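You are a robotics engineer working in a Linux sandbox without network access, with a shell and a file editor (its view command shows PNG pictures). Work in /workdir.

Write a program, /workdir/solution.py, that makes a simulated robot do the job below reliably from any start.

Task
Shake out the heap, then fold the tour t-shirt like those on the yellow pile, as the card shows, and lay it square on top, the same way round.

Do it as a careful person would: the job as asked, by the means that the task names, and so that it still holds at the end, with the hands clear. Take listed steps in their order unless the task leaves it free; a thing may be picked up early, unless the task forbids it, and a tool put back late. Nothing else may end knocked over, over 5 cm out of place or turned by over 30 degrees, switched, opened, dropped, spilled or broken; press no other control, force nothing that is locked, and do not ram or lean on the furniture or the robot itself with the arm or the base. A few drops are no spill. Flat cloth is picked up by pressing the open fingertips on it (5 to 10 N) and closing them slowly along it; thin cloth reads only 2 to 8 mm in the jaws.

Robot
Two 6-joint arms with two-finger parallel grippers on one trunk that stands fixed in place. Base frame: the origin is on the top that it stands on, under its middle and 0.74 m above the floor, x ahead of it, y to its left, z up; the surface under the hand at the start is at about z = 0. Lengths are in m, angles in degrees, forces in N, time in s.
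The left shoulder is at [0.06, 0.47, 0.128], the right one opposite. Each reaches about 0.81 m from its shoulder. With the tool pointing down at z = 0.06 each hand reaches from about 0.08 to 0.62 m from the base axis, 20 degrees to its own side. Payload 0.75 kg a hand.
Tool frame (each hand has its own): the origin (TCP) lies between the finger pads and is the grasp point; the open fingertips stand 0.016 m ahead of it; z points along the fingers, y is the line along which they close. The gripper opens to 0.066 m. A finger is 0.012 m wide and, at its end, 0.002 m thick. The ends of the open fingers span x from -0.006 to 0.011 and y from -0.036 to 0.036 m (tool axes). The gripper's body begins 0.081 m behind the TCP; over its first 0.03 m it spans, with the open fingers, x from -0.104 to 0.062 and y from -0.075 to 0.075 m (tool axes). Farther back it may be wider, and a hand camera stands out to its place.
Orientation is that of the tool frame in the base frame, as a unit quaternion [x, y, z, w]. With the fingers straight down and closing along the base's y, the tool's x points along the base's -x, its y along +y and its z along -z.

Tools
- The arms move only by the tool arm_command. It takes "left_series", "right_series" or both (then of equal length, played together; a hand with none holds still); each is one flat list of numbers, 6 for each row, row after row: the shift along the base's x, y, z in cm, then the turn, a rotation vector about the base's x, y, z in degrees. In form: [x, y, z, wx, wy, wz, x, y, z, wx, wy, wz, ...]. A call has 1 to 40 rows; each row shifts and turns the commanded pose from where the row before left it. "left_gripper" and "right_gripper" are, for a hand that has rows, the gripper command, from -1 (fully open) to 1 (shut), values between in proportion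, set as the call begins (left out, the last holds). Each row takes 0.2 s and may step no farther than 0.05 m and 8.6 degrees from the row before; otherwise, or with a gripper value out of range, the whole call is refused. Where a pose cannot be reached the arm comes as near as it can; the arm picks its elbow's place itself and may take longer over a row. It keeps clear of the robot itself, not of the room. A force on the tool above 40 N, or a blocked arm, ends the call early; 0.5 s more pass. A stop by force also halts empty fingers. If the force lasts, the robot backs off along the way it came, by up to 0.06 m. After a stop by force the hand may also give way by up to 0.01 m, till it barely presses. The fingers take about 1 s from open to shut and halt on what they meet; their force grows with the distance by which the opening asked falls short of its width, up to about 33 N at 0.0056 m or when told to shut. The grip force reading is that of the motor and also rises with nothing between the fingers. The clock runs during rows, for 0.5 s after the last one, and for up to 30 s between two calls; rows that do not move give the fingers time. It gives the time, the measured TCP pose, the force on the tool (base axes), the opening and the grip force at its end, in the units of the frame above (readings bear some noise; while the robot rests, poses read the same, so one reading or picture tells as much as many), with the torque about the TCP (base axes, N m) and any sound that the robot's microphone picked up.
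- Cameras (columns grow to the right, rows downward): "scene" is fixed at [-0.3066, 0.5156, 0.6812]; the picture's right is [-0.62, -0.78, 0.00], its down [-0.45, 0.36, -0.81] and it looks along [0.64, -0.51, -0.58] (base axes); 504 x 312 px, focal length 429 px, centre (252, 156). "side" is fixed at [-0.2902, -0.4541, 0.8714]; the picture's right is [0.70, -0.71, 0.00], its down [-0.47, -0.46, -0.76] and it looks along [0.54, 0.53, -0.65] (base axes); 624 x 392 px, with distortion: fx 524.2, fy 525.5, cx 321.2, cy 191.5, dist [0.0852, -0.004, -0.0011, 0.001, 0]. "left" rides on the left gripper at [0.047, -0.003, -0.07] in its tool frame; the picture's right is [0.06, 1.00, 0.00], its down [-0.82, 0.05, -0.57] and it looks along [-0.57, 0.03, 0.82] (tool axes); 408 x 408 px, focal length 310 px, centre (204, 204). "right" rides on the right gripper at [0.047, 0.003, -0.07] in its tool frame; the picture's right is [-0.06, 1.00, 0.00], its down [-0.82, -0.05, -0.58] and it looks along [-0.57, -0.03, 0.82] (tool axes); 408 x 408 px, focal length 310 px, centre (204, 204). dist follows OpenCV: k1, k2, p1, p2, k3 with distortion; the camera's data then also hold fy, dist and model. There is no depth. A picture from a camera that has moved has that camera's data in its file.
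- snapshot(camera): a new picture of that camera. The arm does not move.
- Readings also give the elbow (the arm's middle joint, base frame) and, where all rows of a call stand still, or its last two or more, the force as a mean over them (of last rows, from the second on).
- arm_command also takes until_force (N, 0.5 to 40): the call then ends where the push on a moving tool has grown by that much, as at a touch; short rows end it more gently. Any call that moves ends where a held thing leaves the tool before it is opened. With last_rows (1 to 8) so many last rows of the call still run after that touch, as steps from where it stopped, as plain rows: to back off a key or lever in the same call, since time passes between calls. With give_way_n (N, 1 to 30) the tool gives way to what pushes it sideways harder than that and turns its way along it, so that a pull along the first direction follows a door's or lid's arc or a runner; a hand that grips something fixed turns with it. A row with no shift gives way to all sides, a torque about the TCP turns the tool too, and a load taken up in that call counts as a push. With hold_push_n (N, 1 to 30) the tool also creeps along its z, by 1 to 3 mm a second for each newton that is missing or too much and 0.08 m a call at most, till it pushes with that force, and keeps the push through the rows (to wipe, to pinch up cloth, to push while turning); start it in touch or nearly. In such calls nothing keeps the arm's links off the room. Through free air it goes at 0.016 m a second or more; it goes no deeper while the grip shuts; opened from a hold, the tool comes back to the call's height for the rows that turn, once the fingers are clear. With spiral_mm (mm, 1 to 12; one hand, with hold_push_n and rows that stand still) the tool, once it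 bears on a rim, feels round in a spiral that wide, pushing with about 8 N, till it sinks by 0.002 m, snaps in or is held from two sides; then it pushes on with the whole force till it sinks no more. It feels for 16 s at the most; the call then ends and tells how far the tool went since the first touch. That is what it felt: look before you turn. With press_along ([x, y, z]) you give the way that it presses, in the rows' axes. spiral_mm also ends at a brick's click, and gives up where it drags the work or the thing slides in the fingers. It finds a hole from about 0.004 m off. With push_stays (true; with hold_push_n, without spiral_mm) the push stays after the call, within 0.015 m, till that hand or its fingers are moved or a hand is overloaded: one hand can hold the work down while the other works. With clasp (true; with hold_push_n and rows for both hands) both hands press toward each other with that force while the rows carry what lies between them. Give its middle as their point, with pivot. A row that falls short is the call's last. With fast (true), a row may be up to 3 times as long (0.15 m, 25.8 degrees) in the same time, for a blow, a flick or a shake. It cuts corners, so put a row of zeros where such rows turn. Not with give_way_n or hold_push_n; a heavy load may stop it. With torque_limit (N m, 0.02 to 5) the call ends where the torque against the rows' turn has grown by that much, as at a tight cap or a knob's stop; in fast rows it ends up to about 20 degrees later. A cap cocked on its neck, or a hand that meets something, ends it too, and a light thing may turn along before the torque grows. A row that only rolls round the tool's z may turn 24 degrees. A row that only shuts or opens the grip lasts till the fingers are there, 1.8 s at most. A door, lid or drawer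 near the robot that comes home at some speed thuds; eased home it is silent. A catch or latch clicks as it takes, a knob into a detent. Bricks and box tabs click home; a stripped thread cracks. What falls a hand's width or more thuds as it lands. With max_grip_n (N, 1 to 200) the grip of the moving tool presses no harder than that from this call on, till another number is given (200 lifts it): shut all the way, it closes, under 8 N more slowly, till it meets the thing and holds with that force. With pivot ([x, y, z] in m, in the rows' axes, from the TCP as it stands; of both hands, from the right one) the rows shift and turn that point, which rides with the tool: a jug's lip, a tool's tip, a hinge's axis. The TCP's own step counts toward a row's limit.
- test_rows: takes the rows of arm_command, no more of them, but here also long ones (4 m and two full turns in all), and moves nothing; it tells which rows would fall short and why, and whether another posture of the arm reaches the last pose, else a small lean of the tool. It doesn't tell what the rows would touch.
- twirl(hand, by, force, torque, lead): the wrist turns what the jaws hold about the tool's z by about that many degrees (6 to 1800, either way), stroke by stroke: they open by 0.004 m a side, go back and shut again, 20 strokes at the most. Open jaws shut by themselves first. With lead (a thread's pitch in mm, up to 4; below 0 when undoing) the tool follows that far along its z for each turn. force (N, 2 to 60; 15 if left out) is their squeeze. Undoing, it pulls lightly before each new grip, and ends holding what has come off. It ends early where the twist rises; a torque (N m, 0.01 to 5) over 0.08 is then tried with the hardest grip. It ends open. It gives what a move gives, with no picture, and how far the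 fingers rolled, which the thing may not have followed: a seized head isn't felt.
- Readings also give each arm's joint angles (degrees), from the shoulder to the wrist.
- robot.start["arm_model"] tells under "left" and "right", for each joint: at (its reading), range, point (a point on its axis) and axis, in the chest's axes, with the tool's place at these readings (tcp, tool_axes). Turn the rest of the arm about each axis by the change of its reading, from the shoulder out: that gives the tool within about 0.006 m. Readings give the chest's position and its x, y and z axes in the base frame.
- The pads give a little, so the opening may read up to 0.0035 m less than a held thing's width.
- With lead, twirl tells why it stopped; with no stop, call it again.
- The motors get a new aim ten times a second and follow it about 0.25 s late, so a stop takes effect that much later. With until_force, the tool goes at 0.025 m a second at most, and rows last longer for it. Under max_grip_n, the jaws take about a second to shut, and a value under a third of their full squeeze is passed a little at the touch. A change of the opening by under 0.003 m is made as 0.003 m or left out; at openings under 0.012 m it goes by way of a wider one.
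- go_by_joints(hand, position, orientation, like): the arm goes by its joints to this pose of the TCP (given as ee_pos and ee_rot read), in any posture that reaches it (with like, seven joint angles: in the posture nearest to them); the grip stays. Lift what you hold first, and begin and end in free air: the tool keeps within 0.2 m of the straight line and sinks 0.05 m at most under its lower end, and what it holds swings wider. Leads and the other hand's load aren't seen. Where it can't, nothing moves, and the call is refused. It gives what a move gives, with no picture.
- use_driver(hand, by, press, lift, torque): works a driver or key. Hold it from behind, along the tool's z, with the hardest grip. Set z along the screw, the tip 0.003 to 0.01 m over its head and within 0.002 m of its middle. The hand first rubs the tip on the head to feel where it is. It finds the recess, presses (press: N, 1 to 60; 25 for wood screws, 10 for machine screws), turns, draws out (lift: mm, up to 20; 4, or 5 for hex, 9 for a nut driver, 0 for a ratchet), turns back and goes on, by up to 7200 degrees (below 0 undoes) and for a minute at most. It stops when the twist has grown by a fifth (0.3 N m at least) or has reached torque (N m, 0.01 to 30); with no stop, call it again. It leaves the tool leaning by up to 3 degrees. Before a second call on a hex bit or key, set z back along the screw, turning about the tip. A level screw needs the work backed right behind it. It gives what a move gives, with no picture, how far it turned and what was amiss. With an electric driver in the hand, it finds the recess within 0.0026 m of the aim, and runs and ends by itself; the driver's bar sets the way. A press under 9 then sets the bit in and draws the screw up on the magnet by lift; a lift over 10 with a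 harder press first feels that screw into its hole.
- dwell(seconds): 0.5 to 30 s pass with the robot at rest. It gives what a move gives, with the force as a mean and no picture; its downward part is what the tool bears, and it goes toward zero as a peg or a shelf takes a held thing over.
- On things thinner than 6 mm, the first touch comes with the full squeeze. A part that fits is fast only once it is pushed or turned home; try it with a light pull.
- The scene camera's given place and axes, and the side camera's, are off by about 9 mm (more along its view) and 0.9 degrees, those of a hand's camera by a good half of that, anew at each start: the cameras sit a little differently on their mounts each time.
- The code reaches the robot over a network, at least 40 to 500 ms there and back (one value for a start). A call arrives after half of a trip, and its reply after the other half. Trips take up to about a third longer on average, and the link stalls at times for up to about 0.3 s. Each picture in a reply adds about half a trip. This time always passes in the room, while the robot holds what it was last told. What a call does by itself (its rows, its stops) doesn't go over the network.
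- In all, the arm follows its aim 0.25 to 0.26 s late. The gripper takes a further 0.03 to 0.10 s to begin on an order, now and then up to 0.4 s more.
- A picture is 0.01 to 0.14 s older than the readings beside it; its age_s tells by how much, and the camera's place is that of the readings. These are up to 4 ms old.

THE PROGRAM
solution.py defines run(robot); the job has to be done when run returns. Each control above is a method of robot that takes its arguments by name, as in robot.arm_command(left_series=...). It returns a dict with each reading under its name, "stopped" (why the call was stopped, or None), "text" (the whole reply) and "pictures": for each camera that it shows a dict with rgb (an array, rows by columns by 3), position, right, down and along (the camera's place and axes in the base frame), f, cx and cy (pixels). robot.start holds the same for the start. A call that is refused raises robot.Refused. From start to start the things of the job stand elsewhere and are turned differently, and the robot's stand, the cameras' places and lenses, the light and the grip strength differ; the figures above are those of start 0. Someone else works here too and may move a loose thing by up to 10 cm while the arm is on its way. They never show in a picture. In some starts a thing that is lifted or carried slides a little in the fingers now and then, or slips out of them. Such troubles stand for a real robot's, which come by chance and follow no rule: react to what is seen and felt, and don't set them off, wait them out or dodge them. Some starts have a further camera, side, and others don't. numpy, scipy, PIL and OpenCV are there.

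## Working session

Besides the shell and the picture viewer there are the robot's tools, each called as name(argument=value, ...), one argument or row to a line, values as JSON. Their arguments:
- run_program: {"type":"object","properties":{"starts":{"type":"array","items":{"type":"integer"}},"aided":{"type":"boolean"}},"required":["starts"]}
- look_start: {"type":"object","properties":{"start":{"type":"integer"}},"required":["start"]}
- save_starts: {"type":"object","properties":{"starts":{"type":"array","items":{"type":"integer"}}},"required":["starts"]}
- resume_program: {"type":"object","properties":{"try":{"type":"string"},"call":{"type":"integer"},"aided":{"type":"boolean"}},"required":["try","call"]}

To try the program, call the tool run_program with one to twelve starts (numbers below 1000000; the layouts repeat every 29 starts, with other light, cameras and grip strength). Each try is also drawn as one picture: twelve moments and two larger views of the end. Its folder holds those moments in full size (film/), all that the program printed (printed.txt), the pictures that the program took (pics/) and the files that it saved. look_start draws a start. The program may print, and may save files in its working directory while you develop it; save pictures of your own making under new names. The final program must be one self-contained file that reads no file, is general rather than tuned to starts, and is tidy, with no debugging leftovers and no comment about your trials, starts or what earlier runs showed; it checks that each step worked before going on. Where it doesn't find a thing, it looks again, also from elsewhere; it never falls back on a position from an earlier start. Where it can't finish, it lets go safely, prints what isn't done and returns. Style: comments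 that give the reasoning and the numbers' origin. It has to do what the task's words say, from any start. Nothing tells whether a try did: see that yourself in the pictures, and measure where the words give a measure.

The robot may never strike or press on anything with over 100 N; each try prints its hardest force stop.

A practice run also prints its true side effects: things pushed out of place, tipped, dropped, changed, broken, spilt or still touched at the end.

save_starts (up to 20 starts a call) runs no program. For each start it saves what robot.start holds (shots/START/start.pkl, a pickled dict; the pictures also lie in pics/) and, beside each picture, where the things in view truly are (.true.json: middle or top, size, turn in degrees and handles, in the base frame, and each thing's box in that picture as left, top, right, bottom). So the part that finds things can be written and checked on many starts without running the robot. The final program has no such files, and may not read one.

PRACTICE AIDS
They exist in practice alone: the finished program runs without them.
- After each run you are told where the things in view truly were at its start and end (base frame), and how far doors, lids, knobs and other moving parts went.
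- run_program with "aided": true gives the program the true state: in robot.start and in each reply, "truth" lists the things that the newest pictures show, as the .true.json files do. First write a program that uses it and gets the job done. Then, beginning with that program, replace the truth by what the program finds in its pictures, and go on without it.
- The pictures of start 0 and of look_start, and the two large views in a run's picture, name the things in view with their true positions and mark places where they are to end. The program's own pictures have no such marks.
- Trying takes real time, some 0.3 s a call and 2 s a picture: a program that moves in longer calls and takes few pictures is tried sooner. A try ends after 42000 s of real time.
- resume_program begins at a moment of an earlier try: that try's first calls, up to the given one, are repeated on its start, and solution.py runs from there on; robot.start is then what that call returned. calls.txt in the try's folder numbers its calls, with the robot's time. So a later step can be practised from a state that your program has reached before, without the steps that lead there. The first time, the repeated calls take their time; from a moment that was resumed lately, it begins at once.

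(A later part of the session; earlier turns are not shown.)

```bash
cd /workdir; cat src/74_fold.py src/76_stack.py src/78_run.py src/60_hands.py
```

```text
# ----------------------------------------------------------------- folding

TAPER = 0.020       # each side is folded in this much more at the hem, where a narrow flap would spring back
SIDE_LOOP = {"right": -0.005, "left": 0.01}   # cloth that a fold's rounding takes up
STRIP_EDGE, BUNDLE_EDGE = 0.005, 0.01       # the heights at which the folded edges are seen
FOLD_LEAN = 45      # fingers that point back lay the cloth that they hold down forward
HEM_SHORT = 0.035   # the hem is laid this far below the collar, which leaves the shoulders bare for the next pinch
HEM_GRIP, HEM_END = 0.026, 0.022        # how far inside the hem it is pinched, and how high it is let go
FOLD_ROOM = 0.018
COLLAR_Y = 0.10     # the right hand can pinch the bundle upright up to here
DRAG_HEIGHT, DRAG_LOSS = 0.2, 0.074     # dragged from so high, the sagging strip spans so much less than its length
WIDTH_SLACK = 0.016


class Folder:
    """Folds the flat shirt as the card shows: the sides with the sleeves in, then the hem to the collar."""

    def __init__(self, job):
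        self.job, self.arms, self.hands = job, job.arms, job.hands
        self.half = job.table.pile.width / 2

    def half_at(self, v):
        """Half the width that the strip is to have so far from the hem."""
        return self.half - TAPER * (1 - v / 0.455)

    def fold_side(self, guess, side):
        """Take hem corner and sleeve tip, draw them out, and carry them in an arc to their mirror images in the fold."""
        hands, seen = self.hands, Spread(self.job.look(), guess)
        lie = seen.lie
        if min(seen.showing[h, side] for h in HANDS) < 0.2:
            raise Trouble("a corner of the shirt does not show")
        hands.pinch({h: seen.spot(h, side, lie.way) for h in HANDS})
        first, ways, normal = {}, {}, unit((0.455, -TAPER))
        for hand in HANDS:
            # The tip that is seen lies 5 mm inside the pattern's, as the cloth's corners are rounded.
            # One that lies farther in may be slack or tucked under, so it is drawn out part of the way.
            due = 0.6 * (CORNER[hand] - 0.005 * OUTWARD[hand]) + 0.4 * lie.local(seen.tips[hand, side]) * (side, 1)
            first[hand] = hands.held[hand] + lie.place(due * (side, 1)) - seen.tips[hand, side]
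            inner = due - CORNER_GRIP * OUTWARD[hand]
            mirrored = inner - normal * (2 * (inner - (self.half_at(0), 0)) @ normal - SIDE_LOOP[hand])
            ways[hand] = lie.place(mirrored * (side, 1)) - first[hand]
        move = self.arms.move()
        for angle in np.linspace(0, np.pi, 10):
            # A half circle would be 0.5 of the way high; a lower arc leaves slack, so the body is not dragged.
            made = (1 - np.cos(angle)) / 2
            move.to({h: hands.carrying(h, first[h] + made * way, 0.012 + 0.004 * made + 0.36 * length(way) * np.sin(angle),
                                       -2 * made * hands.skew(h, lie.way), -unit(way) * FOLD_LEAN * made)
                     for h, way in ways.items()}, rows=1 if angle else 2)
        move.run()
        hands.check(*HANDS)
        return lie

    def fold_sides(self, lie):
        """The near side goes first: drawing it out takes up what slack the laying has left."""
        near = retried(lambda _: self.fold_side(lie, -1))
        seen = Spread(self.job.look(), near)
        u, v = seen.lie.local(seen.patch.points).T
        if any(abs(np.min(u[abs(v - at_v) < 0.04], initial=0) + self.half_at(at_v)) > 0.04 for at_v in (0.1, 0.25, 0.4)):
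            raise Trouble("the first side is not folded along its line")
        return retried(lambda _: self.fold_side(seen.lie, 1))

    def strip(self, way):
        """The shirt with both sides in; its upper half will show, and its lower half has to fit under that."""
        strip = Oblong(self.job.look(STRIP_EDGE), way)
        spare = 2 * self.half - strip.widths
        if (abs(strip.length - SHIRT_LENGTH) > 0.025 or spare.min() < -WIDTH_SLACK
                or spare[5:].min() > WIDTH_SLACK or spare[5:].max() > 2.5 * WIDTH_SLACK):
            raise Trouble("the sides are not folded to the pile's width")
        return strip

    def collar_goal(self, lie):
        """Where along the strip the collar is to be drawn: toward the right arm, as far as the pile allows."""
        table = self.job.table
        v = SHIRT_LENGTH - (lie.place((0, SHIRT_LENGTH))[1] - COLLAR_Y) / lie.axes[1, 1]
        across = np.linspace(-self.half, self.half, 9)
        while v < SHIRT_LENGTH / 2 and sample(table.space, lie.place(
                np.c_[across, np.full(9, v - (SHIRT_LENGTH + HEM_SHORT) / 2 + FOLD_ROOM)])).min() < 0:
            v += 0.005
        return v

    def collar_found(self, strip, guess):
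        """The middle of the strip's collar end after it has been dragged, as the fixed cameras see it."""
        edge = strip.lie.local(strip.patch.edge) - (0, strip.length)
        end = Outline(edge[edge[:, 1] > -0.08][::2], (strip.patch.normals @ strip.lie.axes)[edge[:, 1] > -0.08][::2])
        patch = self.job.shirt_in(self.job.eyes.snap(*self.job.eyes.fixed), STRIP_EDGE + 0.002)
        found = end.refined(guess, patch)
        return found.origin if end.agreement(found, patch).mean() > 0.2 else guess.origin

    def fold_hem(self, way):
        """Draw the strip back by its hem till the right hand can reach the collar, then fold it in half."""
        hands, strip = self.hands, self.strip(way)
        lie, across = strip.lie, strip.widths[0] / 2 - 0.026
        spots = {h: edge_spot(lie.place((side * across, strip.ends_at(side * across)[0])), lie.way + 180, HEM_GRIP, 0.002)
                 for h, side in zip(HANDS, (-1, 1))}
        hands.pinch(spots)

        def pair(v, z, leans=(0.0, 0.0)):
            return hands.pair(lie.place((0, v)), lie.way + 90, 2 * across, z, leans=leans)

        top = self.collar_goal(lie)
        back = top - (strip.length - HEM_GRIP) + DRAG_LOSS
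        move = self.arms.move().to(pair(0.01, 0.06), CALM).to(pair(0.3 * back, 0.85 * DRAG_HEIGHT), CALM)
        move.to(pair(back, DRAG_HEIGHT), CALM).run()
        hands.check(*HANDS)
        # The dragged strip lies along the line from the hands to the collar, where v begins from now on.
        collar = self.collar_found(strip, Lie(lie.place((0, top)), lie.way))
        lie = Lie(collar, heading(collar - lie.place((0, back))))
        fold, last = -strip.length / 2, -HEM_SHORT - HEM_GRIP
        leans = np.array([backward_lean(h, at(lie.place((side * across, last)), HEM_END), lie.way, FOLD_LEAN)
                          for h, side in zip(HANDS, (-1, 1))])
        move = self.arms.move().to(pair(fold, 0.185), CALM)
        for angle in np.linspace(0, np.pi / 2, 8)[1:]:
            # The powers flatten the quarter circle, which leaves slack, so the fold is not dragged.
            move.to(pair(fold + (last - fold) * np.sin(angle)**1.3, HEM_END + (0.185 - HEM_END) * np.cos(angle)**1.3,
                         leans * np.sin(angle)), rows=1)
        move.run()
        hands.check(*HANDS)
        hands.let_go(sweep=at(0.03 * lie.axes[:, 1], 0))
        return lie.way
# ---------------------------------------------------------------- stacking

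BUNDLE_U = 0.058        # the bundle is held beside the collar, so far from its middle line
HEM_DEPTHS = (0.033, 0.042, 0.026)      # how much of the hem the pinch takes, try by try
BOTH_HALVES = 0.005     # the jaws read up to 4.5 mm on one half of the bundle, and 6 mm or more on both
SHRINK = 0.018          # carrying and laying shorten the bundle by so much
SIZE_SLACK = 0.02
STACK_END, STROKE_HEIGHT = 0.026, 0.011        # the fingertips' heights over the pile
TAUT = 0.004
# Over the pile the fingers lean toward each other: 20 degrees or more, and the left ones up to 45 to reach so far.
# Cloth that was pinched less slanted than that is twisted toward the middle, which bunches the collar.
SLANT = {"left": -48, "right": 32}


class Stacker:
    """Lays the folded shirt on the pile, and checks how it lies there."""

    def __init__(self, job):
        self.job, self.arms, self.hands = job, job.arms, job.hands
        self.lifted = False     # whether the shirt has been on its way to the pile

    def lift(self, lie, size, grip):
        """Pinch both halves at the collar end, size from the fold; returns the move that lifts them."""
        hands, pile, hanging = self.hands, self.job.table.pile, size - grip
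        opening = np.clip(grip - 0.012, 0.04, FULL_OPENING)
        spots = {h: Step(lie.place((side * BUNDLE_U, hanging)), lie.way, opening, SLANT[h])
                 for h, side in zip(HANDS, (1, -1))}
        hands.pinch(bound_for(spots, {h: pile.lie.place((side * BUNDLE_U, 0.07)) for h, side in zip(HANDS, (-1, 1))}))
        if min(map(self.arms.width, HANDS)) < BOTH_HALVES:
            raise Missed("a hand has only one half of the bundle")
        self.lifted = True
        move = self.arms.move()
        # Going back toward the fold while rising peels the bundle off without dragging it.
        for share, z in ((1.05 - 0.05 * STAY, 0.05), (0.7, 0.7 * hanging), (0.35, hanging + 0.09)):
            move.to(hands.pair(lie.place((0, share * hanging)), lie.way - 90, 2 * BUNDLE_U, z), CALM)
        return move

    def over_pile(self, v, z, lean=FOLD_LEAN, sags=(0.0, 0.0), wider=0.0):
        pile = self.job.table.pile
        return self.hands.pair(pile.lie.place((0, v)), pile.lie.way + 90, 2 * BUNDLE_U + TAUT + wider,
                               pile.height + z + np.mean(sags), sags[0] - sags[1], -lean * pile.lie.axes[:, 1], least_apart=20)

    def lay(self, move, hanging):
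        """Set the hanging bundle down fold first and go on toward the pile's collar, which brings the print up."""
        # The fold's rounding ends 4 mm beyond the length that hung. Setting it
        # down a little too far back leaves the last bit to be drawn straight.
        fold = 0.004 - self.job.table.pile.length / 2
        first, last = fold - 0.013, fold + hanging
        move.to(self.over_pile(0.08, hanging + 0.06, 0), CALM).to(self.over_pile(first, hanging + 0.04), CALM).run()
        self.hands.check(*HANDS)
        # From hands that are not level the bundle would hang askew.
        sags = [self.arms.sag(h) for h in HANDS]
        move = self.arms.move().to(self.over_pile(first, hanging + 0.04, sags=sags), rows=1).wait(2 * ROW)
        move.to(self.over_pile(first, hanging - 0.015, sags=sags), rows=2)
        for made in np.linspace(0, 1, 9)[1:]:
            z = STACK_END + (hanging - 0.015 - STACK_END) * (1 - made)**0.9
            move.to(self.over_pile(first + made * (last - first), z, sags=sags), rows=1)
        move.run()
        self.hands.check(*HANDS)
        self.hands.let_go()

    def smooth(self):
        """Stroke the shirt lightly from the print out over its shoulders, which unrolls the flaps that were held."""
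        arms = self.arms
        arms.move().to(self.over_pile(0.0, 0.12)).to(self.over_pile(0.0, 0.065)).run({h: 0.0 for h in HANDS})
        sags = [arms.sag(h) for h in HANDS]
        move = arms.move().to(self.over_pile(0.0, STROKE_HEIGHT, sags=sags), GENTLE)
        move.to(self.over_pile(0.135, STROKE_HEIGHT, sags=sags, wider=0.03), GENTLE).by(UP * 0.08, speed=CALM).run()
        self.hands.let_go()

    def carry(self, way, depth):
        """Take the bundle from the table to the pile."""
        bundle, pile = Oblong(self.job.look(BUNDLE_EDGE), way), self.job.table.pile
        size = np.mean([bundle.ends_at(side * BUNDLE_U)[1] for side in (1, -1)])
        if max(abs(size - SHRINK - pile.length), abs(bundle.widths.max() - pile.width)) > SIZE_SLACK:
            raise Trouble("the folded shirt is not of the pile's size")
        self.job.check_pile()
        # The hem's place follows from the bundle's length; the fold's rounding takes up 1 cm.
        grip = np.clip(2 * size - SHIRT_LENGTH + 0.01, 0.015, 0.06) + depth
        self.lay(self.lift(bundle.lie, size, grip), size - grip)

    def misses(self):
        """How far the print is from that of the pile, how much higher, and how far each side stands out."""
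        pile = self.job.table.pile
        pictures, label = self.job.print_near(pile.lie.origin)
        if label is None:
            raise Trouble("the print does not show on top")
        uv = pile.lie.local(self.job.eyes.top(pictures, (label[2] + pile.height) / 2).cloth_at(label).points)
        offset = pile.lie.local(label[:2]) - (0, pile.length / 2 - SHIRT_LENGTH + PRINT[1])
        return offset, label[2] - pile.height, np.r_[-uv.min(axis=0), uv.max(axis=0)] - np.tile((pile.width / 2, pile.length / 2), 2)

    def stack(self, way):
        retried(lambda depth: self.carry(way, depth), HEM_DEPTHS)
        self.job.undone = "the shirt is not square on the pile"
        self.smooth()
        offset, thickness, out = self.misses()
        if abs(offset).max() > 0.02 or out.max() > 0.025 or thickness > 0.05:
            raise Trouble("the shirt does not lie square on the pile")
# -------------------------------------------------------------- all in turn

MOST_FAILURES = 8


def attempt(job, spreader, stacker, again):
    """Spread, fold and stack the shirt, from wherever it lies."""
    job.hands.put_down()
    if job.table is None:
        job.survey()
    # After a failure the shirt may lie on the pile and hide its print.
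    elif again and not job.check_pile() and (stacker.lifted or not job.beside_pile(job.overview())):
        stacker.lifted = False
        job.undone = "the shirt is neither spread, folded nor on the pile"
        spreader.stretch(retried(lambda _: spreader.take_back()))
    stacker.lifted = False
    lie, folder = spreader.spread(), Folder(job)
    job.undone = "the shirt is neither folded nor on the pile"
    way = folder.fold_sides(lie).way
    way = retried(lambda _: folder.fold_hem(way))
    job.undone = "the shirt is not on the pile"
    stacker.stack(way)


def run(robot):
    job = Job(robot)
    spreader, stacker, reason = Spreader(job), Stacker(job), None
    for failures in range(MOST_FAILURES):
        try:
            job.check_time()
            attempt(job, spreader, stacker, failures > 0)
            reason = None
            break
        except TimeoutError as error:
            reason = error
            break
        except (Trouble, robot.Refused, ValueError, IndexError) as error:     # the last two: an outline that makes no sense
            reason = error
    job.hands.put_down()
    job.arms.go(PARK)
    if reason:
        print(f"Not done: {job.undone} ({reason}).")
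# ---------------------------------------------------------------- pinching

PRESS = 0.003       # aiming this far under the table makes the soft joints press with 5 to 10 N
RELEASE = 0.03      # wider open, low fingers would drag the cloth apart
CORNER_GRIP, CORNER_OPENING = 0.024, 0.034
MOST_TILT = 13      # about the fingertips' line; more would carry the wrist out of reach
STAY = 1.0


class Spot:
    """A pinch: one fingertip lands on the cloth at inner, the other one the opening farther outward.

    The closing line may be skewed from that heading by the angles given, at a cost. The outer
    fingertip comes down to the height, and the inner one stays higher by the cloth's thickness.
    """

    def __init__(self, inner, outward, opening, skews, height=0.0, thickness=0.0):
        self.inner, self.outward, self.opening = np.asarray(inner, float), outward, opening
        self.skews, self.height, self.thickness = skews, height, thickness
        self.unroll = 0.0      # by how much the wrist will have to roll back afterwards

    def middle(self, skew, opening):
        return self.inner + toward(self.outward + skew) * opening / 2

    def pose(self, hand, grasp, opening):
        """The pose in which the fingers, so far open, just touch; a grasp is a skew, a flip and a lean."""
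        skew, flip, lean = grasp
        tilt = min(np.degrees(self.thickness / opening), MOST_TILT)
        upright = turn(at(toward(self.outward + skew + 90), 0) * tilt) @ rz(self.outward + skew + flip) @ DOWN
        return touching(hand, at(self.middle(skew, opening), self.height), turn(upright[:, 1] * lean) @ upright, opening)

    def poses(self, hand, grasp):
        return [self.pose(hand, grasp, self.opening)]

    def closing(self, hand, grasp):
        """The steps from landing to holding, each a pose, an opening and a time."""
        # The fingers need 0.3 s to begin and shut at their full opening a second; meanwhile they sink on.
        return [(raised(self.pose(hand, grasp, self.opening), -PRESS - 0.0005), 0.0, 0.3 + self.opening / FULL_OPENING)]

    def cost(self, skew, lean, axes):
        return abs(skew) + lean**2 / 30

    def choices(self, room, hand):
        """The grasps that are in reach, each with its cost and its pose, best first.

        The fingertips' heights are set, so the tool is free to lean about its closing line only.
        """
        found = []
        for grasp in itertools.product(self.skews, (-90, 90), range(-42, 43, 6)):
            poses, (skew, _, lean) = self.poses(hand, grasp), grasp
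            if all(abs(p[5]) < 166 and beyond(hand, p) == 0 and not cramped(hand, p)
                   and room.gap({hand: p}) > room.MARGIN for p in poses):
                later = abs(poses[0][5] + skew - self.unroll)
                winding = 0.05 * (abs(poses[0][5]) + later) + max(later - 160, 0)
                found.append((self.cost(skew, lean, axes_of(hand, poses[0])) + winding, grasp, poses[0]))
        return sorted(found, key=lambda f: f[0])


class Step(Spot):
    """A pinch across the step from a thin layer up to a thick stack; each fingertip drags only what it bears on.

    The inner one pins the stack. To keep the outer one bearing, the jaws close by stages and tilt more at each.
    """

    def __init__(self, inner, outward, opening, slant):
        super().__init__(inner, outward, opening, range(-40, 41, 10), 0.001, 0.0065)
        self.slant = slant

    def middle(self, skew, opening):
        return super().middle(skew, STAY * opening + (1 - STAY) * self.opening)

    def cost(self, skew, lean, axes):
        """Skew and lean add up to the slant at which the fingers will stand on the hanging cloth."""
        slant = skew - np.degrees(np.arcsin(axes[:2, 2] @ toward(self.outward + 90)))
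        return abs(slant - self.slant) + super().cost(skew, lean, axes) / 2

    def poses(self, hand, grasp):
        return [self.pose(hand, grasp, w) for w in np.linspace(self.opening, 0.008, 4)]

    def closing(self, hand, grasp):
        stages = zip(self.poses(hand, grasp), np.linspace(self.opening, 0.008, 4))
        return [(raised(pose, -PRESS), w, ROW) if w > 0.01 else (raised(pose, -PRESS), 0.0, 3 * ROW)
                for pose, w in stages][1:]


def edge_spot(point, outward, grip, thickness, height=0.0):
    """A pinch across a straight edge, which lifts all its plies as a small flap and leaves no lasting crease.

    One fingertip lands by grip inside the edge, the other one clear of it.
    """
    return Spot(point - toward(outward) * grip, outward, min(grip + 0.01, FULL_OPENING), range(-50, 51, 10),
                height, thickness)


def corner_spot(tip, pointing, line=None):
    """A pinch across the edge at a corner; at best square to the line to the other hand, if that is given."""
    outward = pointing if line is None else pointing + wrap(2 * (line + 90 - pointing)) / 2
    skews = [s for s in range(-165, 166, 15) if abs(outward + s - pointing) <= 75]
    return Spot(tip - CORNER_GRIP * toward(pointing), outward, CORNER_OPENING, skews)


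def bound_for(spots, ends):
    """Tell the spots of both hands where they will be carried to."""
    turned = wrap(heading(ends["left"] - ends["right"]) - heading(spots["left"].inner - spots["right"].inner))
    for hand, spot in spots.items():
        spot.unroll = turned - bearing(hand, ends[hand]) + bearing(hand, spot.inner)
    return spots


def grasps_for(room, spots):
    """The grasps for one hand's spot or both hands' spots that keep the arms apart, best first."""
    options = [[(cost, h, grasp, room.balls(h, pose)) for cost, grasp, pose in s.choices(room, h)]
               for h, s in spots.items()]
    for choice in sorted(itertools.product(*options), key=lambda c: sum(option[0] for option in c)):
        if room.between(*(option[3] for option in choice)) > room.APART:
            yield {hand: grasp for _, hand, grasp, _ in choice}


def backward_lean(hand, point, way, most):
    """The lean that points the fingers as far back from a heading as the arm reaches; leaning across it helps."""
    local = rz(bearing(hand, point))[:2, :2]
    across = toward(way + 90) * np.sign(toward(way + 90) @ local[:, 0])
    leans = [side * across - back * toward(way) for back in range(most, -46, -5) for side in (0, 15, 30)]
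    return next((lean for lean in leans if beyond(hand, place(point + TIP * UP, *(lean @ local)), 3) == 0), leans[-1])


class Hands:
    """Pinching cloth, carrying it and letting it go."""

    def __init__(self, arms):
        self.arms = arms
        self.pinched, self.held = {}, {}      # the poses and the fingertips' places at the last pinch

    def landing(self, poses):
        """The move that presses the open fingertips down; a hand that has no part in it keeps out of the way."""
        def higher(height):
            return {h: raised(p, height) for h, p in poses.items()}

        move, above = self.arms.move(), higher(0.09)
        if len(poses) == 2 and length(poses["left"][:2] - poses["right"][:2]) < 0.27:
            # A rolling wrist trails the rest of its arm, so the hands finish rolling well apart.
            move.to({h: p + np.r_[0.05 * unit(p[:2] - above[OTHER[h]][:2]), 0.03, 0, 0, 0] for h, p in above.items()})
            move.wait(2 * ROW).to(above, rows=2)
        else:
            move.to({**{h: PARK[h] for h in HANDS if not self.arms.holds(h)}, **above})
        return move.straight(higher(0.012), 2).straight(higher(0.001 - PRESS), 1).wait(ROW)

    def plan(self, spots):
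        """The best grasps that the robot can reach and the move to them, or None.

        Grasps of about the same cost are much alike, so after one that fails, ever more are skipped.
        """
        for rank, grasps in enumerate(itertools.islice(grasps_for(self.arms.room, spots), 101)):
            if np.sqrt(rank) % 1 == 0:
                move = self.landing({h: s.poses(h, grasps[h])[0] for h, s in spots.items()})
                if move.in_reach():
                    return grasps, move
        return None

    def pinch(self, spots):
        arms, plan = self.arms, self.plan(spots)
        if plan is None:
            raise Trouble("the cloth is out of reach")
        grasps, move = plan
        if move.run({h: s.opening for h, s in spots.items()}):
            raise Missed("a hand met something on its way to the cloth")
        for step in zip(*(s.closing(h, grasps[h]) for h, s in spots.items())):
            poses, openings, seconds = zip(*step)
            arms.move().straight(dict(zip(spots, poses)), round(max(seconds) / ROW)).run(dict(zip(spots, openings)))
        self.pinched = dict(arms.pose)
        self.held = {h: (p[:3] + TIP * axes_of(h, p)[:, 2])[:2] for h, p in self.pinched.items()}
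        if not all(map(arms.holds, spots)):
            raise Missed("a pinch came up empty")

    def check(self, *hands):
        if self.arms.stopped or not all(map(self.arms.holds, hands)):
            raise Trouble(self.arms.stopped or "the cloth has slipped out")

    def skew(self, hand, line):
        """By how much the closing line at the pinch was off square to a heading."""
        return wrap(2 * (heading(axes_of(hand, self.pinched[hand])[:, 1]) - line - 90)) / 2

    def carrying(self, hand, xy, z, turned=0.0, lean=(0.0, 0.0)):
        """The pose with the fingertips at xy and z, turned by so much since the pinch.

        lean is the way in which the fingers point, seen from above, times their angle from upright.
        """
        first = self.pinched[hand]
        roll = np.clip(first[5] + bearing(hand, xy) - bearing(hand, first) - turned, -165, 165)
        pose = eased(hand, place(at(xy, z + TIP), *(lean @ rz(bearing(hand, xy))[:2, :2]), roll))
        pose[:3] += TIP * (-UP - axes_of(hand, pose)[:, 2])
        return pose

    def pair(self, centre, way, span, z, tilt=0.0, leans=(0.0, 0.0), squared=1.0, least_apart=0):
        """Poses for both hands, the left one lying toward way from the right one and higher by tilt.

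        The share squared of the pinches' skew is rolled out, so that the jaws lie flat on hanging cloth.
        """
        room, line = self.arms.room, heading(self.held["left"] - self.held["right"])
        half = np.sqrt(span**2 - tilt**2) * toward(way) / 2
        # The grippers are wider than a folded shirt, so close together they have to lean apart.
        for apart in range(least_apart, 40, 2):
            poses = {h: self.carrying(h, centre + k * half, z + k * tilt / 2, wrap(way - line) - squared * self.skew(h, line),
                                      lean - k * apart * toward(way))
                     for h, k, lean in zip(HANDS, (1, -1), np.broadcast_to(leans, (2, 2)))}
            if room.between(*(room.balls(h, p) for h, p in poses.items())) > room.APART:
                break
        return poses

    def put_down(self):
        """Lower what still hangs from the hands onto the middle of the table, and let it go."""
        arms = self.arms
        high = [h for h in HANDS if arms.holds(h) and arms.pose[h][2] > 0.15]
        if high:
            hand, roll = high[0], arms.pose[high[0]][5]
            self.let_go([OTHER[hand]])
            move = arms.move().to({OTHER[hand]: PARK[OTHER[hand]]}).by(UP * 0.1, [hand], CALM)
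            move.to({hand: place((0.3, 0.08, 0.5), 30, 0, roll)}, CALM)
            move.to({hand: place((0.3, 0.14, 0.06), 30, 0, roll)}, CALM).run()
        self.let_go()

    def let_go(self, hands=HANDS, sweep=None):
        """Open a little and draw the fingers back off the cloth; a sweep before that unrolls the flap they held."""
        arms = self.arms
        low = [h for h in hands if arms.pose[h][2] < 0.14 or arms.opening[h] == 0]
        if low:
            move = arms.move().wait(ROW)
            if sweep is not None:
                move.wait(ROW).by(sweep, low, rows=2)
            move.to({h: move.last[h][:3] - 0.05 * axes_of(h, arms.pose[h])[:, 2] for h in low}, rows=2)
            move.by(UP * 0.07, low, rows=1).run({h: max(arms.opening[h], RELEASE) for h in low})
```

```bash
cd /workdir; cat src/30_arms.py src/50_table.py; cat dev/goF.py; cat dev/build.py; cat dev/ed.py
```

```text
# -------------------------------------------------------------------- room

class Room:
    """What the arms have to keep clear of: card, pile, table, the cameras' post and each other."""
    MARGIN, APART = 0.012, 0.02     # from things, and between the arms, of which both may stray
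    # Balls (x, y, z, radius in tool axes) that fill the gripper's extents as described.
    GRIPPER = np.array([[0, -0.053, -0.098, 0.022], [0, 0.053, -0.098, 0.022], [0.037, 0, -0.1, 0.025],
                        [-0.078, 0, -0.103, 0.027], [-0.04, 0, -0.108, 0.03], [0, 0, -0.115, 0.037],
                        [0, 0, -0.16, 0.037], [0, -0.035, -0.045, 0.016], [0, 0.035, -0.045, 0.016]])
    # Radii below and above 8 cm; those of an arm's foot take in the margin that the robot keeps from it.
    POST, ARM_FOOT = (0.05, 0.025), (0.118, 0.092)
    # Small steps of a pose that count alike: leaning is preferred to leaving the place.
    STEPS = np.diag([0.0005, 0.0005, 0, 1, 1, 0])[[0, 1, 3, 4]]

    def __init__(self, solid=((9.0, 9.0, 0.0),)):
        self.solid = cKDTree(solid)

    def balls(self, hand, pose):
        axes = axes_of(hand, pose)
        elbow, wrist = links(hand, joints(hand, pose[:3], axes))[:2]
        return (np.vstack([pose[:3] + self.GRIPPER[:, :3] @ axes.T, np.linspace(wrist, elbow, 10)]),
                np.r_[self.GRIPPER[:, 3], np.full(10, 0.035)])

    def gap(self, poses):
        """The least clearance of one or both arms; the fingertips themselves may touch."""
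        balls = {h: self.balls(h, p) for h, p in poses.items()}
        gaps = []
        for hand, (points, radii) in balls.items():
            xy, z = points[:, :2], points[:, 2]
            post = length(xy) - np.where(z < 0.08, *self.POST)
            foot = np.where(z < 0.19, length(xy - SHOULDER[hand][:2]) - np.where(z < 0.08, *self.ARM_FOOT), 1)
            gaps.append((np.min([post, foot, z, self.solid.query(points)[0]], axis=0) - radii).min())
        return min(*gaps, self.between(*balls.values()))

    @staticmethod
    def between(first, second=None):
        return (length(first[0][:, None] - second[0]) - first[1][:, None] - second[1]).min() if second else np.inf

    def cleared(self, poses, movable):
        """The poses, with those of the movable hands leaned and shifted till they are in reach and clear."""
        poses = {h: eased(h, p) if h in movable else p for h, p in poses.items()}
        for _ in range(12):
            gap = self.gap(poses)
            if gap > self.MARGIN - 0.002:
                break
            gains = np.array([[self.gap({**poses, h: eased(h, poses[h] + s)}) - gap for s in self.STEPS]
                              for h in movable])
            if not gains.any():
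                break
            steps = gains * min((self.MARGIN - gap) / (gains**2).sum(), 8 / abs(gains).max())
            poses.update({h: eased(h, poses[h] + s @ self.STEPS) for h, s in zip(movable, steps)})
        return poses


# -------------------------------------------------------------------- arms

ROW = 0.2                           # seconds
PLAIN_ROW, FAST_ROW = (0.049, 8.4), (0.147, 25.0)     # a little under the limits of a row
BRISK, CALM, GENTLE = 0.45, 0.24, 0.12    # speeds in m/s


class Arms:
    """Both arms, with the poses that they were last sent to, all in true (calibrated) terms."""

    def __init__(self, robot):
        self.robot, self.reply = robot, robot.start
        self.calibration = Calibration(set(robot.start["pictures"]) | set(HANDS))
        self.room = Room()
        self.opening = {h: robot.start[h + "_width"] for h in HANDS}
        self.aim, self.pose, self.adrift, self.stopped = {}, {}, set(), None
        self.take_readings(HANDS)

    def take_readings(self, hands):
        """After a stop the robot aims at where its hands are, and so must the next rows."""
        for hand in hands:
            self.aim[hand] = (np.array(self.reply[hand + "_ee_pos"], float),
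                              Rotation.from_quat(self.reply[hand + "_ee_rot"]).as_matrix())
        self.update_poses()

    def update_poses(self):
        self.pose = {h: pose_of(h, *self.calibration.true_tool(h, *self.aim[h])) for h in HANDS}

    def width(self, hand):
        return self.reply[hand + "_width"]

    def sag(self, hand):
        """How far a hand hangs under its aim: up to 2.5 cm when its arm is stretched out."""
        return self.aim[hand][0][2] - self.reply[hand + "_ee_pos"][2]

    def holds(self, hand):
        """Empty shut jaws read 0, and cloth in them 2 mm or more."""
        return self.opening[hand] == 0 and self.width(hand) > 0.0007

    def move(self):
        return Move(self)

    def go(self, poses, openings=None):
        """Move through free air; after a stop, once more by a higher way."""
        if self.move().to(poses).run(openings):
            self.move().by(UP * 0.1, poses).to(poses).run()

    def rows_for(self, paths, hands):
        """The aims that make the hands follow their paths, the rows between these, and whether they are fast."""
        aims = {h: [self.aim[h]] + [self.calibration.reading_for(h, p[:3], axes_of(h, p)) for p in paths[h][1:]]
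                for h in hands}
        rows = np.array([[np.r_[b[0] - a[0], turn_vector(b[1] @ a[1].T)] for a, b in zip(aim, aim[1:])]
                         for aim in aims.values()])
        steps = np.stack([length(rows[..., :3]), length(rows[..., 3:])], axis=-1).max(axis=0)
        parts = np.maximum(np.ceil((steps / FAST_ROW).max(axis=1)), 1).astype(int)
        rows = np.repeat(rows / parts[:, None], parts, axis=1) * [100, 100, 100, 1, 1, 1]
        calls = [{h + "_series": r[first:first + 40].ravel().round(4).tolist() for h, r in zip(hands, rows)}
                 for first in range(0, rows.shape[1], 40)]
        return aims, calls, bool((steps > PLAIN_ROW).any())

    def in_reach(self, paths, hands):
        """Whether the robot itself finds that it can follow the paths."""
        return "fall short" not in self.robot.test_rows(**self.rows_for(paths, hands)[1][0])["text"]

    def play(self, paths, openings):
        """Run one row for each pose of the paths; returns why the robot stopped, if it did."""
        hands = [h for h in HANDS if h in openings or np.ptp(paths[h], axis=0).any()] or HANDS
        aims, calls, fast = self.rows_for(paths, hands)
        options = {h + "_gripper": 1 - 2 * w / FULL_OPENING for h, w in openings.items()}
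        if fast:
            options["fast"] = True
        for series in calls:
            self.reply = self.robot.arm_command(**series, **options)
            self.opening.update(openings)
            # A row that falls short ends the call for both hands, just as a stop does.
            self.stopped = self.reply["stopped"] or ("out of reach" in self.reply["text"] and "a hand fell short")
            if self.stopped:
                self.adrift.update(hands)
                self.take_readings(hands)
                return self.stopped
        for hand in hands:
            self.aim[hand], self.pose[hand] = aims[hand][-1], paths[hand][-1]
            if hand in self.adrift and self.pose[hand][2] > 0.1:
                self.anchor(hand)
        return None

    def anchor(self, hand):
        """A stop shifts all later rows by what the hand lagged; a move by joints sets the aim right again."""
        pos, axes = self.aim[hand]
        try:
            self.reply = self.robot.go_by_joints(
                hand=hand, position=pos.tolist(), orientation=Rotation.from_matrix(axes).as_quat().tolist(),
                like=np.insert(joints(hand, pos, axes) * SENSE[hand], 2, 0).tolist())
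            self.adrift.discard(hand)
        except self.robot.Refused:
            self.take_readings([hand])


class Move:
    """Legs of a movement of both hands, gathered so that they run without a halt between them."""

    def __init__(self, arms):
        self.arms = arms
        self.paths = {h: [arms.pose[h]] for h in HANDS}
        self.last = dict(arms.pose)

    def to(self, goals, speed=BRISK, rows=None):
        """A straight leg to a pose, or to a point with the fingers as they are, for each hand named."""
        room, named = self.arms.room, list(goals)
        self.last.update({h: np.r_[g, self.last[h][len(g):]] for h, g in goals.items()})
        first = {h: path[-1] for h, path in self.paths.items()}
        final = room.cleared({**first, **{h: self.last[h] for h in named}}, named)
        steps = {h: final[h] - first[h] for h in HANDS}
        if rows is None:
            rows = max(int(np.ceil(max(length(s[:3]) / (speed * ROW), length(s[3:]) / 21, 0.1)))
                       for s in steps.values())
        for k in range(1, rows + 1):
            poses = room.cleared({h: first[h] + steps[h] * k / rows for h in HANDS}, named)
            for hand in HANDS:
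                self.paths[hand].append(poses[hand])
        return self

    def straight(self, goals, rows):
        """A leg to poses that are known to be in reach and clear, which are kept to exactly."""
        for hand, path in self.paths.items():
            path += list(np.linspace(path[-1], goals.get(hand, path[-1]), rows + 1)[1:])
        self.last.update(goals)
        return self

    def by(self, shift, hands=HANDS, speed=BRISK, rows=None):
        return self.to({h: self.last[h][:3] + shift for h in hands}, speed, rows)

    def wait(self, seconds):
        for path in self.paths.values():
            path += [path[-1]] * round(seconds / ROW)
        return self

    def in_reach(self):
        return self.arms.in_reach(self.paths, HANDS)

    def run(self, openings=None):
        return self.arms.play(self.paths, openings or {})


def fingertips(axes, opening):
    """The corners of both fingers' ends, from the TCP."""
    return np.array([[x, y * opening / 2, TIP] for x in (-0.004, 0.008) for y in (-1, 1)]) @ axes.T


def touching(hand, point, axes, opening):
    """The pose with the middle between the fingertips over a point and the lowest of them at its height."""
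    tips = fingertips(axes, opening)
    return pose_of(hand, point - at(tips.mean(axis=0), tips[:, 2].min()), axes)


def raised(pose, height):
    return pose + [0, 0, height, 0, 0, 0]


def viewing(hand, point, target, roll):
    """The pose at point, near the roll given, that shows the target just clear of the fingertips."""
    offset, camera = MOUNT[hand]
    axes = axes_of(hand, place(point, roll=roll))
    for _ in range(3):
        sight = unit(target - point - axes @ offset)
        axes = turn(np.degrees(np.cross(axes @ camera @ unit((0, -0.2, 1)), sight))) @ axes
    pose = pose_of(hand, point, axes)
    pose[5] = roll
    return pose
# ---------------------------------------------------------- shirt and table

# The flat shirt in metres, as measured from above: u across from the middle, v up from the hem.
HEM, SLEEVE, SEAM = np.array([0.168, 0.0]), np.array([0.271, 0.365]), np.array([0.165, 0.437])
SHIRT_LENGTH = 0.472
COLLAR = [(0.063, SHIRT_LENGTH), (0.025, 0.459)]
SHIRT = Shape([HEM, (0.168, 0.285), (0.218, 0.272), SLEEVE, SEAM, *COLLAR])
PRINT = np.array([0.0, 0.318])


class Pile:
    """The folded shirts: how the top one lies (v toward its collar), its size and its height."""

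    def __init__(self, eyes, pictures):
        self.label = self.find_label(eyes, pictures)
        if self.label is None:
            raise Trouble("the pile's print is not seen")
        self.height = self.label[2]
        patch = eyes.top(pictures, self.height).cloth_at(self.label)
        centre, sides, angle = cv2.minAreaRect(patch.outline.astype(np.float32))
        # The print sits toward the fold, away from the collar.
        quarter = max(range(4), key=lambda k: toward(angle + 90 * k) @ (centre - self.label[:2]))
        self.length, self.width = sides[quarter % 2], sides[1 - quarter % 2]
        # The corners are rounded, so the sides lie some 3 mm inside the rectangle round them.
        u, v = self.width / 2 - 0.004, self.length / 2 - 0.003
        self.lie = Shape([(u, -v), (u, v)]).refined(Lie(centre, angle + 90 * quarter), patch)

    @staticmethod
    def find_label(eyes, pictures):
        """The point, 1.5 to 12 cm above the table, at which most sight lines to a print meet, or None."""
        lines = [(p.pos, unit(p.rays(pixel))) for p in pictures for pixel in eyes.prints(p, 0.04)]
        origins, rays = np.reshape(lines, (-1, 2, 3)).transpose(1, 0, 2)
        across = np.eye(3) - rays[:, :, None] * rays[:, None]

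        def meeting(used):
            return np.linalg.solve(across[used].sum(axis=0), np.einsum("kij,kj->i", across[used], origins[used]))

        points = [meeting([i, j]) for i in range(len(rays)) for j in range(i) if rays[i] @ rays[j] < 0.98]
        groups = [length(np.einsum("kij,kj->ki", across, p - origins)) < 0.005 for p in points if 0.015 < p[2] < 0.12]
        return meeting(max(groups, key=sum)) if max(map(sum, groups), default=0) > 1 else None

    def mask(self, margin):
        return polygon(self.lie.place(np.array([[1, 1], [1, -1], [-1, -1], [-1, 1]])
                                      * (self.width / 2 + margin, self.length / 2 + margin)))


class Table:
    """Where the table is free, and the place on it at which the shirt can lie flat."""

    def __init__(self, pile, top):
        self.pile, self.top = pile, top
        free = top.seen.copy()
        for mask in patches(top.yellow):
            free |= mask
        free = shrink(grow(free, 6), 4) & ~pile.mask(0.006)
        self.space = distance_to(~free) - distance_to(free)
        # What hides the wood beyond the work area is the card, which leans back by 20 degrees.
        card = ~free & ~pile.mask(0.02) & (GRID[..., 0] > 0.4) & (abs(GRID[..., 1]) < 0.4)
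        foot = GRID[::4, ::4][card[::4, ::4]]
        self.room = Room([at(p + (0.34 * z, 0), z) for z in np.arange(0, 0.28, 0.018) for p in foot]
                         + [at(p, pile.height) for p in GRID[::4, ::4][pile.mask(0)[::4, ::4]]])
        self.layout = self.find_layout()

    def find_layout(self):
        """The hem goes toward the right arm, which has to reach its corners, the sleeves to the left arm."""
        origins = np.mgrid[0.16:0.36:0.005, -0.12:0.1:0.005].reshape(2, -1).T
        found = []
        for way in range(74, 107, 4):
            points = origins[:, None] + Lie((0, 0), way).place(SHIRT.points[::2])
            spare = sample(self.space, points).min(axis=1)
            # Within 14 cm of its own shoulder the left hand could not take the near sleeve.
            sleeves = origins + Lie((0, 0), way).place(SLEEVE * (-1, 1))
            spare = np.minimum(spare, length(sleeves - SHOULDER["left"][:2]) - 0.14)
            worth = np.minimum(spare, 0.025) + 0.2 * np.minimum(spare, 0.05) - 0.1 * origins[:, 1] - abs(way - 92) / 3000
            found.append((worth.max(), Lie(origins[worth.argmax()], way)))
        return max(found, key=lambda f: f[0])[1]
A_={'STAY':0.0}; B_={'SIDE_TILT':.04}
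LANES={58:{},59:B_,60:A_,61:{**A_,**B_},62:{},64:B_,67:{},73:B_,77:A_,82:{**A_,**B_},84:{},85:B_}
def mm(x): return (np.asarray(x)*1e3).round().astype(int).tolist()
def after(cls,name,fn,before=None):
    f=getattr(cls,name)
    def w(s,*a,**k):
        if before: before(s,*a)
        r=f(s,*a,**k)
        if fn: fn(s,r,*a)
        return r
    setattr(cls,name,w)
def watch(J,R):
    """notes and extra pictures"""
    H,A,E=J.hands,J.arms,J.eyes; pinch,let_go=H.pinch,H.let_go; J.stage='spread'; J.why=0; tr=lambda:R.truth.get('tour t-shirt')
    def stage(n): return lambda *a:setattr(J,'stage',n if isinstance(n,str) else n(*a))
    def pinch2(spots):
        if J.why: R.note('say',J.why); J.why=0
        R.note('spots',spots={h:vars(s) for h,s in spots.items()})
        try: pinch(spots)
        finally: R.note('pinch',w={h:A.width(h) for h in spots},pose=dict(A.pose))
        if J.stage in('hem','stack','mend'): E.snap(*spots)
    def let_go2(hs=HANDS,sweep=None):
        if any(A.holds(h) for h in HANDS):
            R.note('release',w={h:A.width(h) for h in HANDS},pose=dict(A.pose))
            if J.stage in('hem','stack','mend'): E.snap(*HANDS,*E.fixed)
        let_go(hs,sweep)
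    H.pinch,H.let_go=pinch2,let_go2
    def looked(s,r,*a):
        if J.fresh:
            if J.stage!='spread': E.snap(*E.fixed)
            R.note('look',J.stage,truth=tr())
    after(Job,'overview',looked,lambda s,*a:setattr(J,'fresh',J.last_look[0] is not A.reply))
    after(Job,'look_past_right_hand',lambda *a:R.note('look','keep',truth=tr()))
    after(Calibration,'fit',lambda s,r,*a:setattr(J,'fit',r))
    def surveyed(*a):
        p=J.table.pile; R.note('cal',fit=J.fit,errors=A.calibration.errors,wood=E.wood)
        R.note('pile',origin=p.lie.origin,way=p.lie.way,size=(p.width,p.length,p.height),label=p.label,layout=(J.table.layout.origin,J.table.layout.way),truth=dict(R.truth),space=J.table.space.astype(np.float16))
    after(Job,'survey',surveyed)
    after(Job,'print_near',lambda s,r,*a:R.note('label',label=r[1],n=len(r[0])))
    after(Job,'check_pile',lambda s,r:R.note('say','pile%d'%r))
    after(Spread,'__init__',lambda s,*a:R.note('spread',matched=s.matched,rec=s.recognised,up=s.face_up,lie=(s.lie.origin,s.lie.way),area=area(s.patch.mask),showing=s.showing,flat=s.roughness()<1,rough=s.roughness()))
    after(Oblong,'__init__',lambda s,*a:(R.note('lie',lie=(s.lie.origin,s.lie.way),size=s.length,widths=s.widths),R.note('say','O%d%s'%(s.length*1e3,mm(s.widths[::4])))))
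    for k in('by_a_side','by_a_sleeve','by_a_tip','take_back'): after(Spreader,k,None,lambda *a,k=k:setattr(J,'why',k[5:]))
    after(Spreader,'trail',lambda s,r,*a:(R.note('look','trail',truth=tr(),held=s.laid[0]),R.note('say','%d'%(1e3*length(r.inner-s.laid[0])))))
    after(Folder,'fold_side',stage(lambda s,r,g,side:'side%d'%side))
    after(Folder,'strip',stage('hem'))
    after(Folder,'collar_found',lambda s,r,st,g:(R.note('look','drag',truth=tr(),pose=dict(A.pose),collar=r,guess=g.origin),R.note('say','c%s'%mm(g.local(r)))))
    after(Stacker,'lift',None,stage('stack'))
    after(Spreader,'lay_by_ends',None,lambda s:R.note('say','ENDS'))
    cs=cuff_step
    def cs2(*a): r=cs(*a); R.note('say','s%d'%(r*1e3)); return r
    globals()['cuff_step']=cs2
    after(Arms,'in_reach',lambda s,r,*a:r or R.note('say','nr'))
    J.hung=0
    def hung(*a):
        if J.hung: J.hung=0; E.snap(*E.fixed); R.note('look','hang',truth=tr(),pose=dict(A.pose),w={h:A.width(h) for h in HANDS})
    after(Stacker,'lay',None,lambda *a:setattr(J,'hung',1)); after(Hands,'check',hung)
    f=Stacker.misses; sm=Stacker.smooth
    def measured(s,tag):
        r=None
        try: r=f(s); R.note('say','off%s th%d out%s'%(mm(r[0]),r[1]*1e3,mm(r[2])))
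        except Trouble as x: R.note('say','M '+str(x))
        E.snap(*E.fixed); R.note('look',tag,truth=tr(),all=dict(R.truth)); t=tr()
        if t: R.note('say','top%d'%(1e3*(t['top_z']-J.table.pile.height)))
        return r
    def smooth(s):
        measured(s,'laid'); sm(s); measured(s,'end')
        global STROKE_HEIGHT
        old=STROKE_HEIGHT; STROKE_HEIGHT=.003; sm(s); measured(s,'end2'); STROKE_HEIGHT=old
        raise Trouble('again')
    Stacker.smooth=smooth
WIDTH_SLACK,SIZE_SLACK,MOST_SECONDS=.022,.03,900
def job(R):
    J=Job(R); watch(J,R); S,K=Spreader(J),Stacker(J)
    for n in range(8):
        try: attempt(J,S,K,n>0); R.note('say','DONE'); return
        except TimeoutError as x: R.note('say','END '+str(x)); return
        except (Trouble,R.Refused,ValueError,IndexError) as x:
            import traceback
            R.note('trouble',text=str(x),tb=traceback.format_exc()); J.stage='spread'
def run(robot):
    import traceback
    cv2.setNumThreads(1)
    R=Logged(robot); R.until=time.time()+200*60; V=LANES.get(int(os.getcwd().split('start')[-1].split('_')[0]),{}); globals().update(V); R.note('variant',V=V)
    try: job(R)
    except Exception: R.note('error',text=traceback.format_exc())
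# usage: build.py runfile  -> solution.py (dev build)
import glob,sys
s=''.join(open(f).read()+'\n\n' for f in sorted(glob.glob('/workdir/src/[1-8]*.py')))
s+=open('/workdir/dev/logged.py').read()+''.join(open('/workdir/dev/'+f).read() for f in sys.argv[1:])
s='import os\nos.environ.setdefault("OPENBLAS_NUM_THREADS","1")\n'+s
open('/workdir/solution.py','w').write(s); compile(s,'s','exec')
def sub(f,*pairs):
    p='/workdir/src/'+f; s=open(p).read()
    for a,b in pairs:
        assert s.count(a)==1,(f,a,s.count(a)); s=s.replace(a,b)
    open(p,'w').write(s)
def between(f,a,b,new):
    p='/workdir/src/'+f; s=open(p).read(); i=s.index(a); j=s.index(b,i) if b else len(s); open(p,'w').write(s[:i]+new+s[j:])
```

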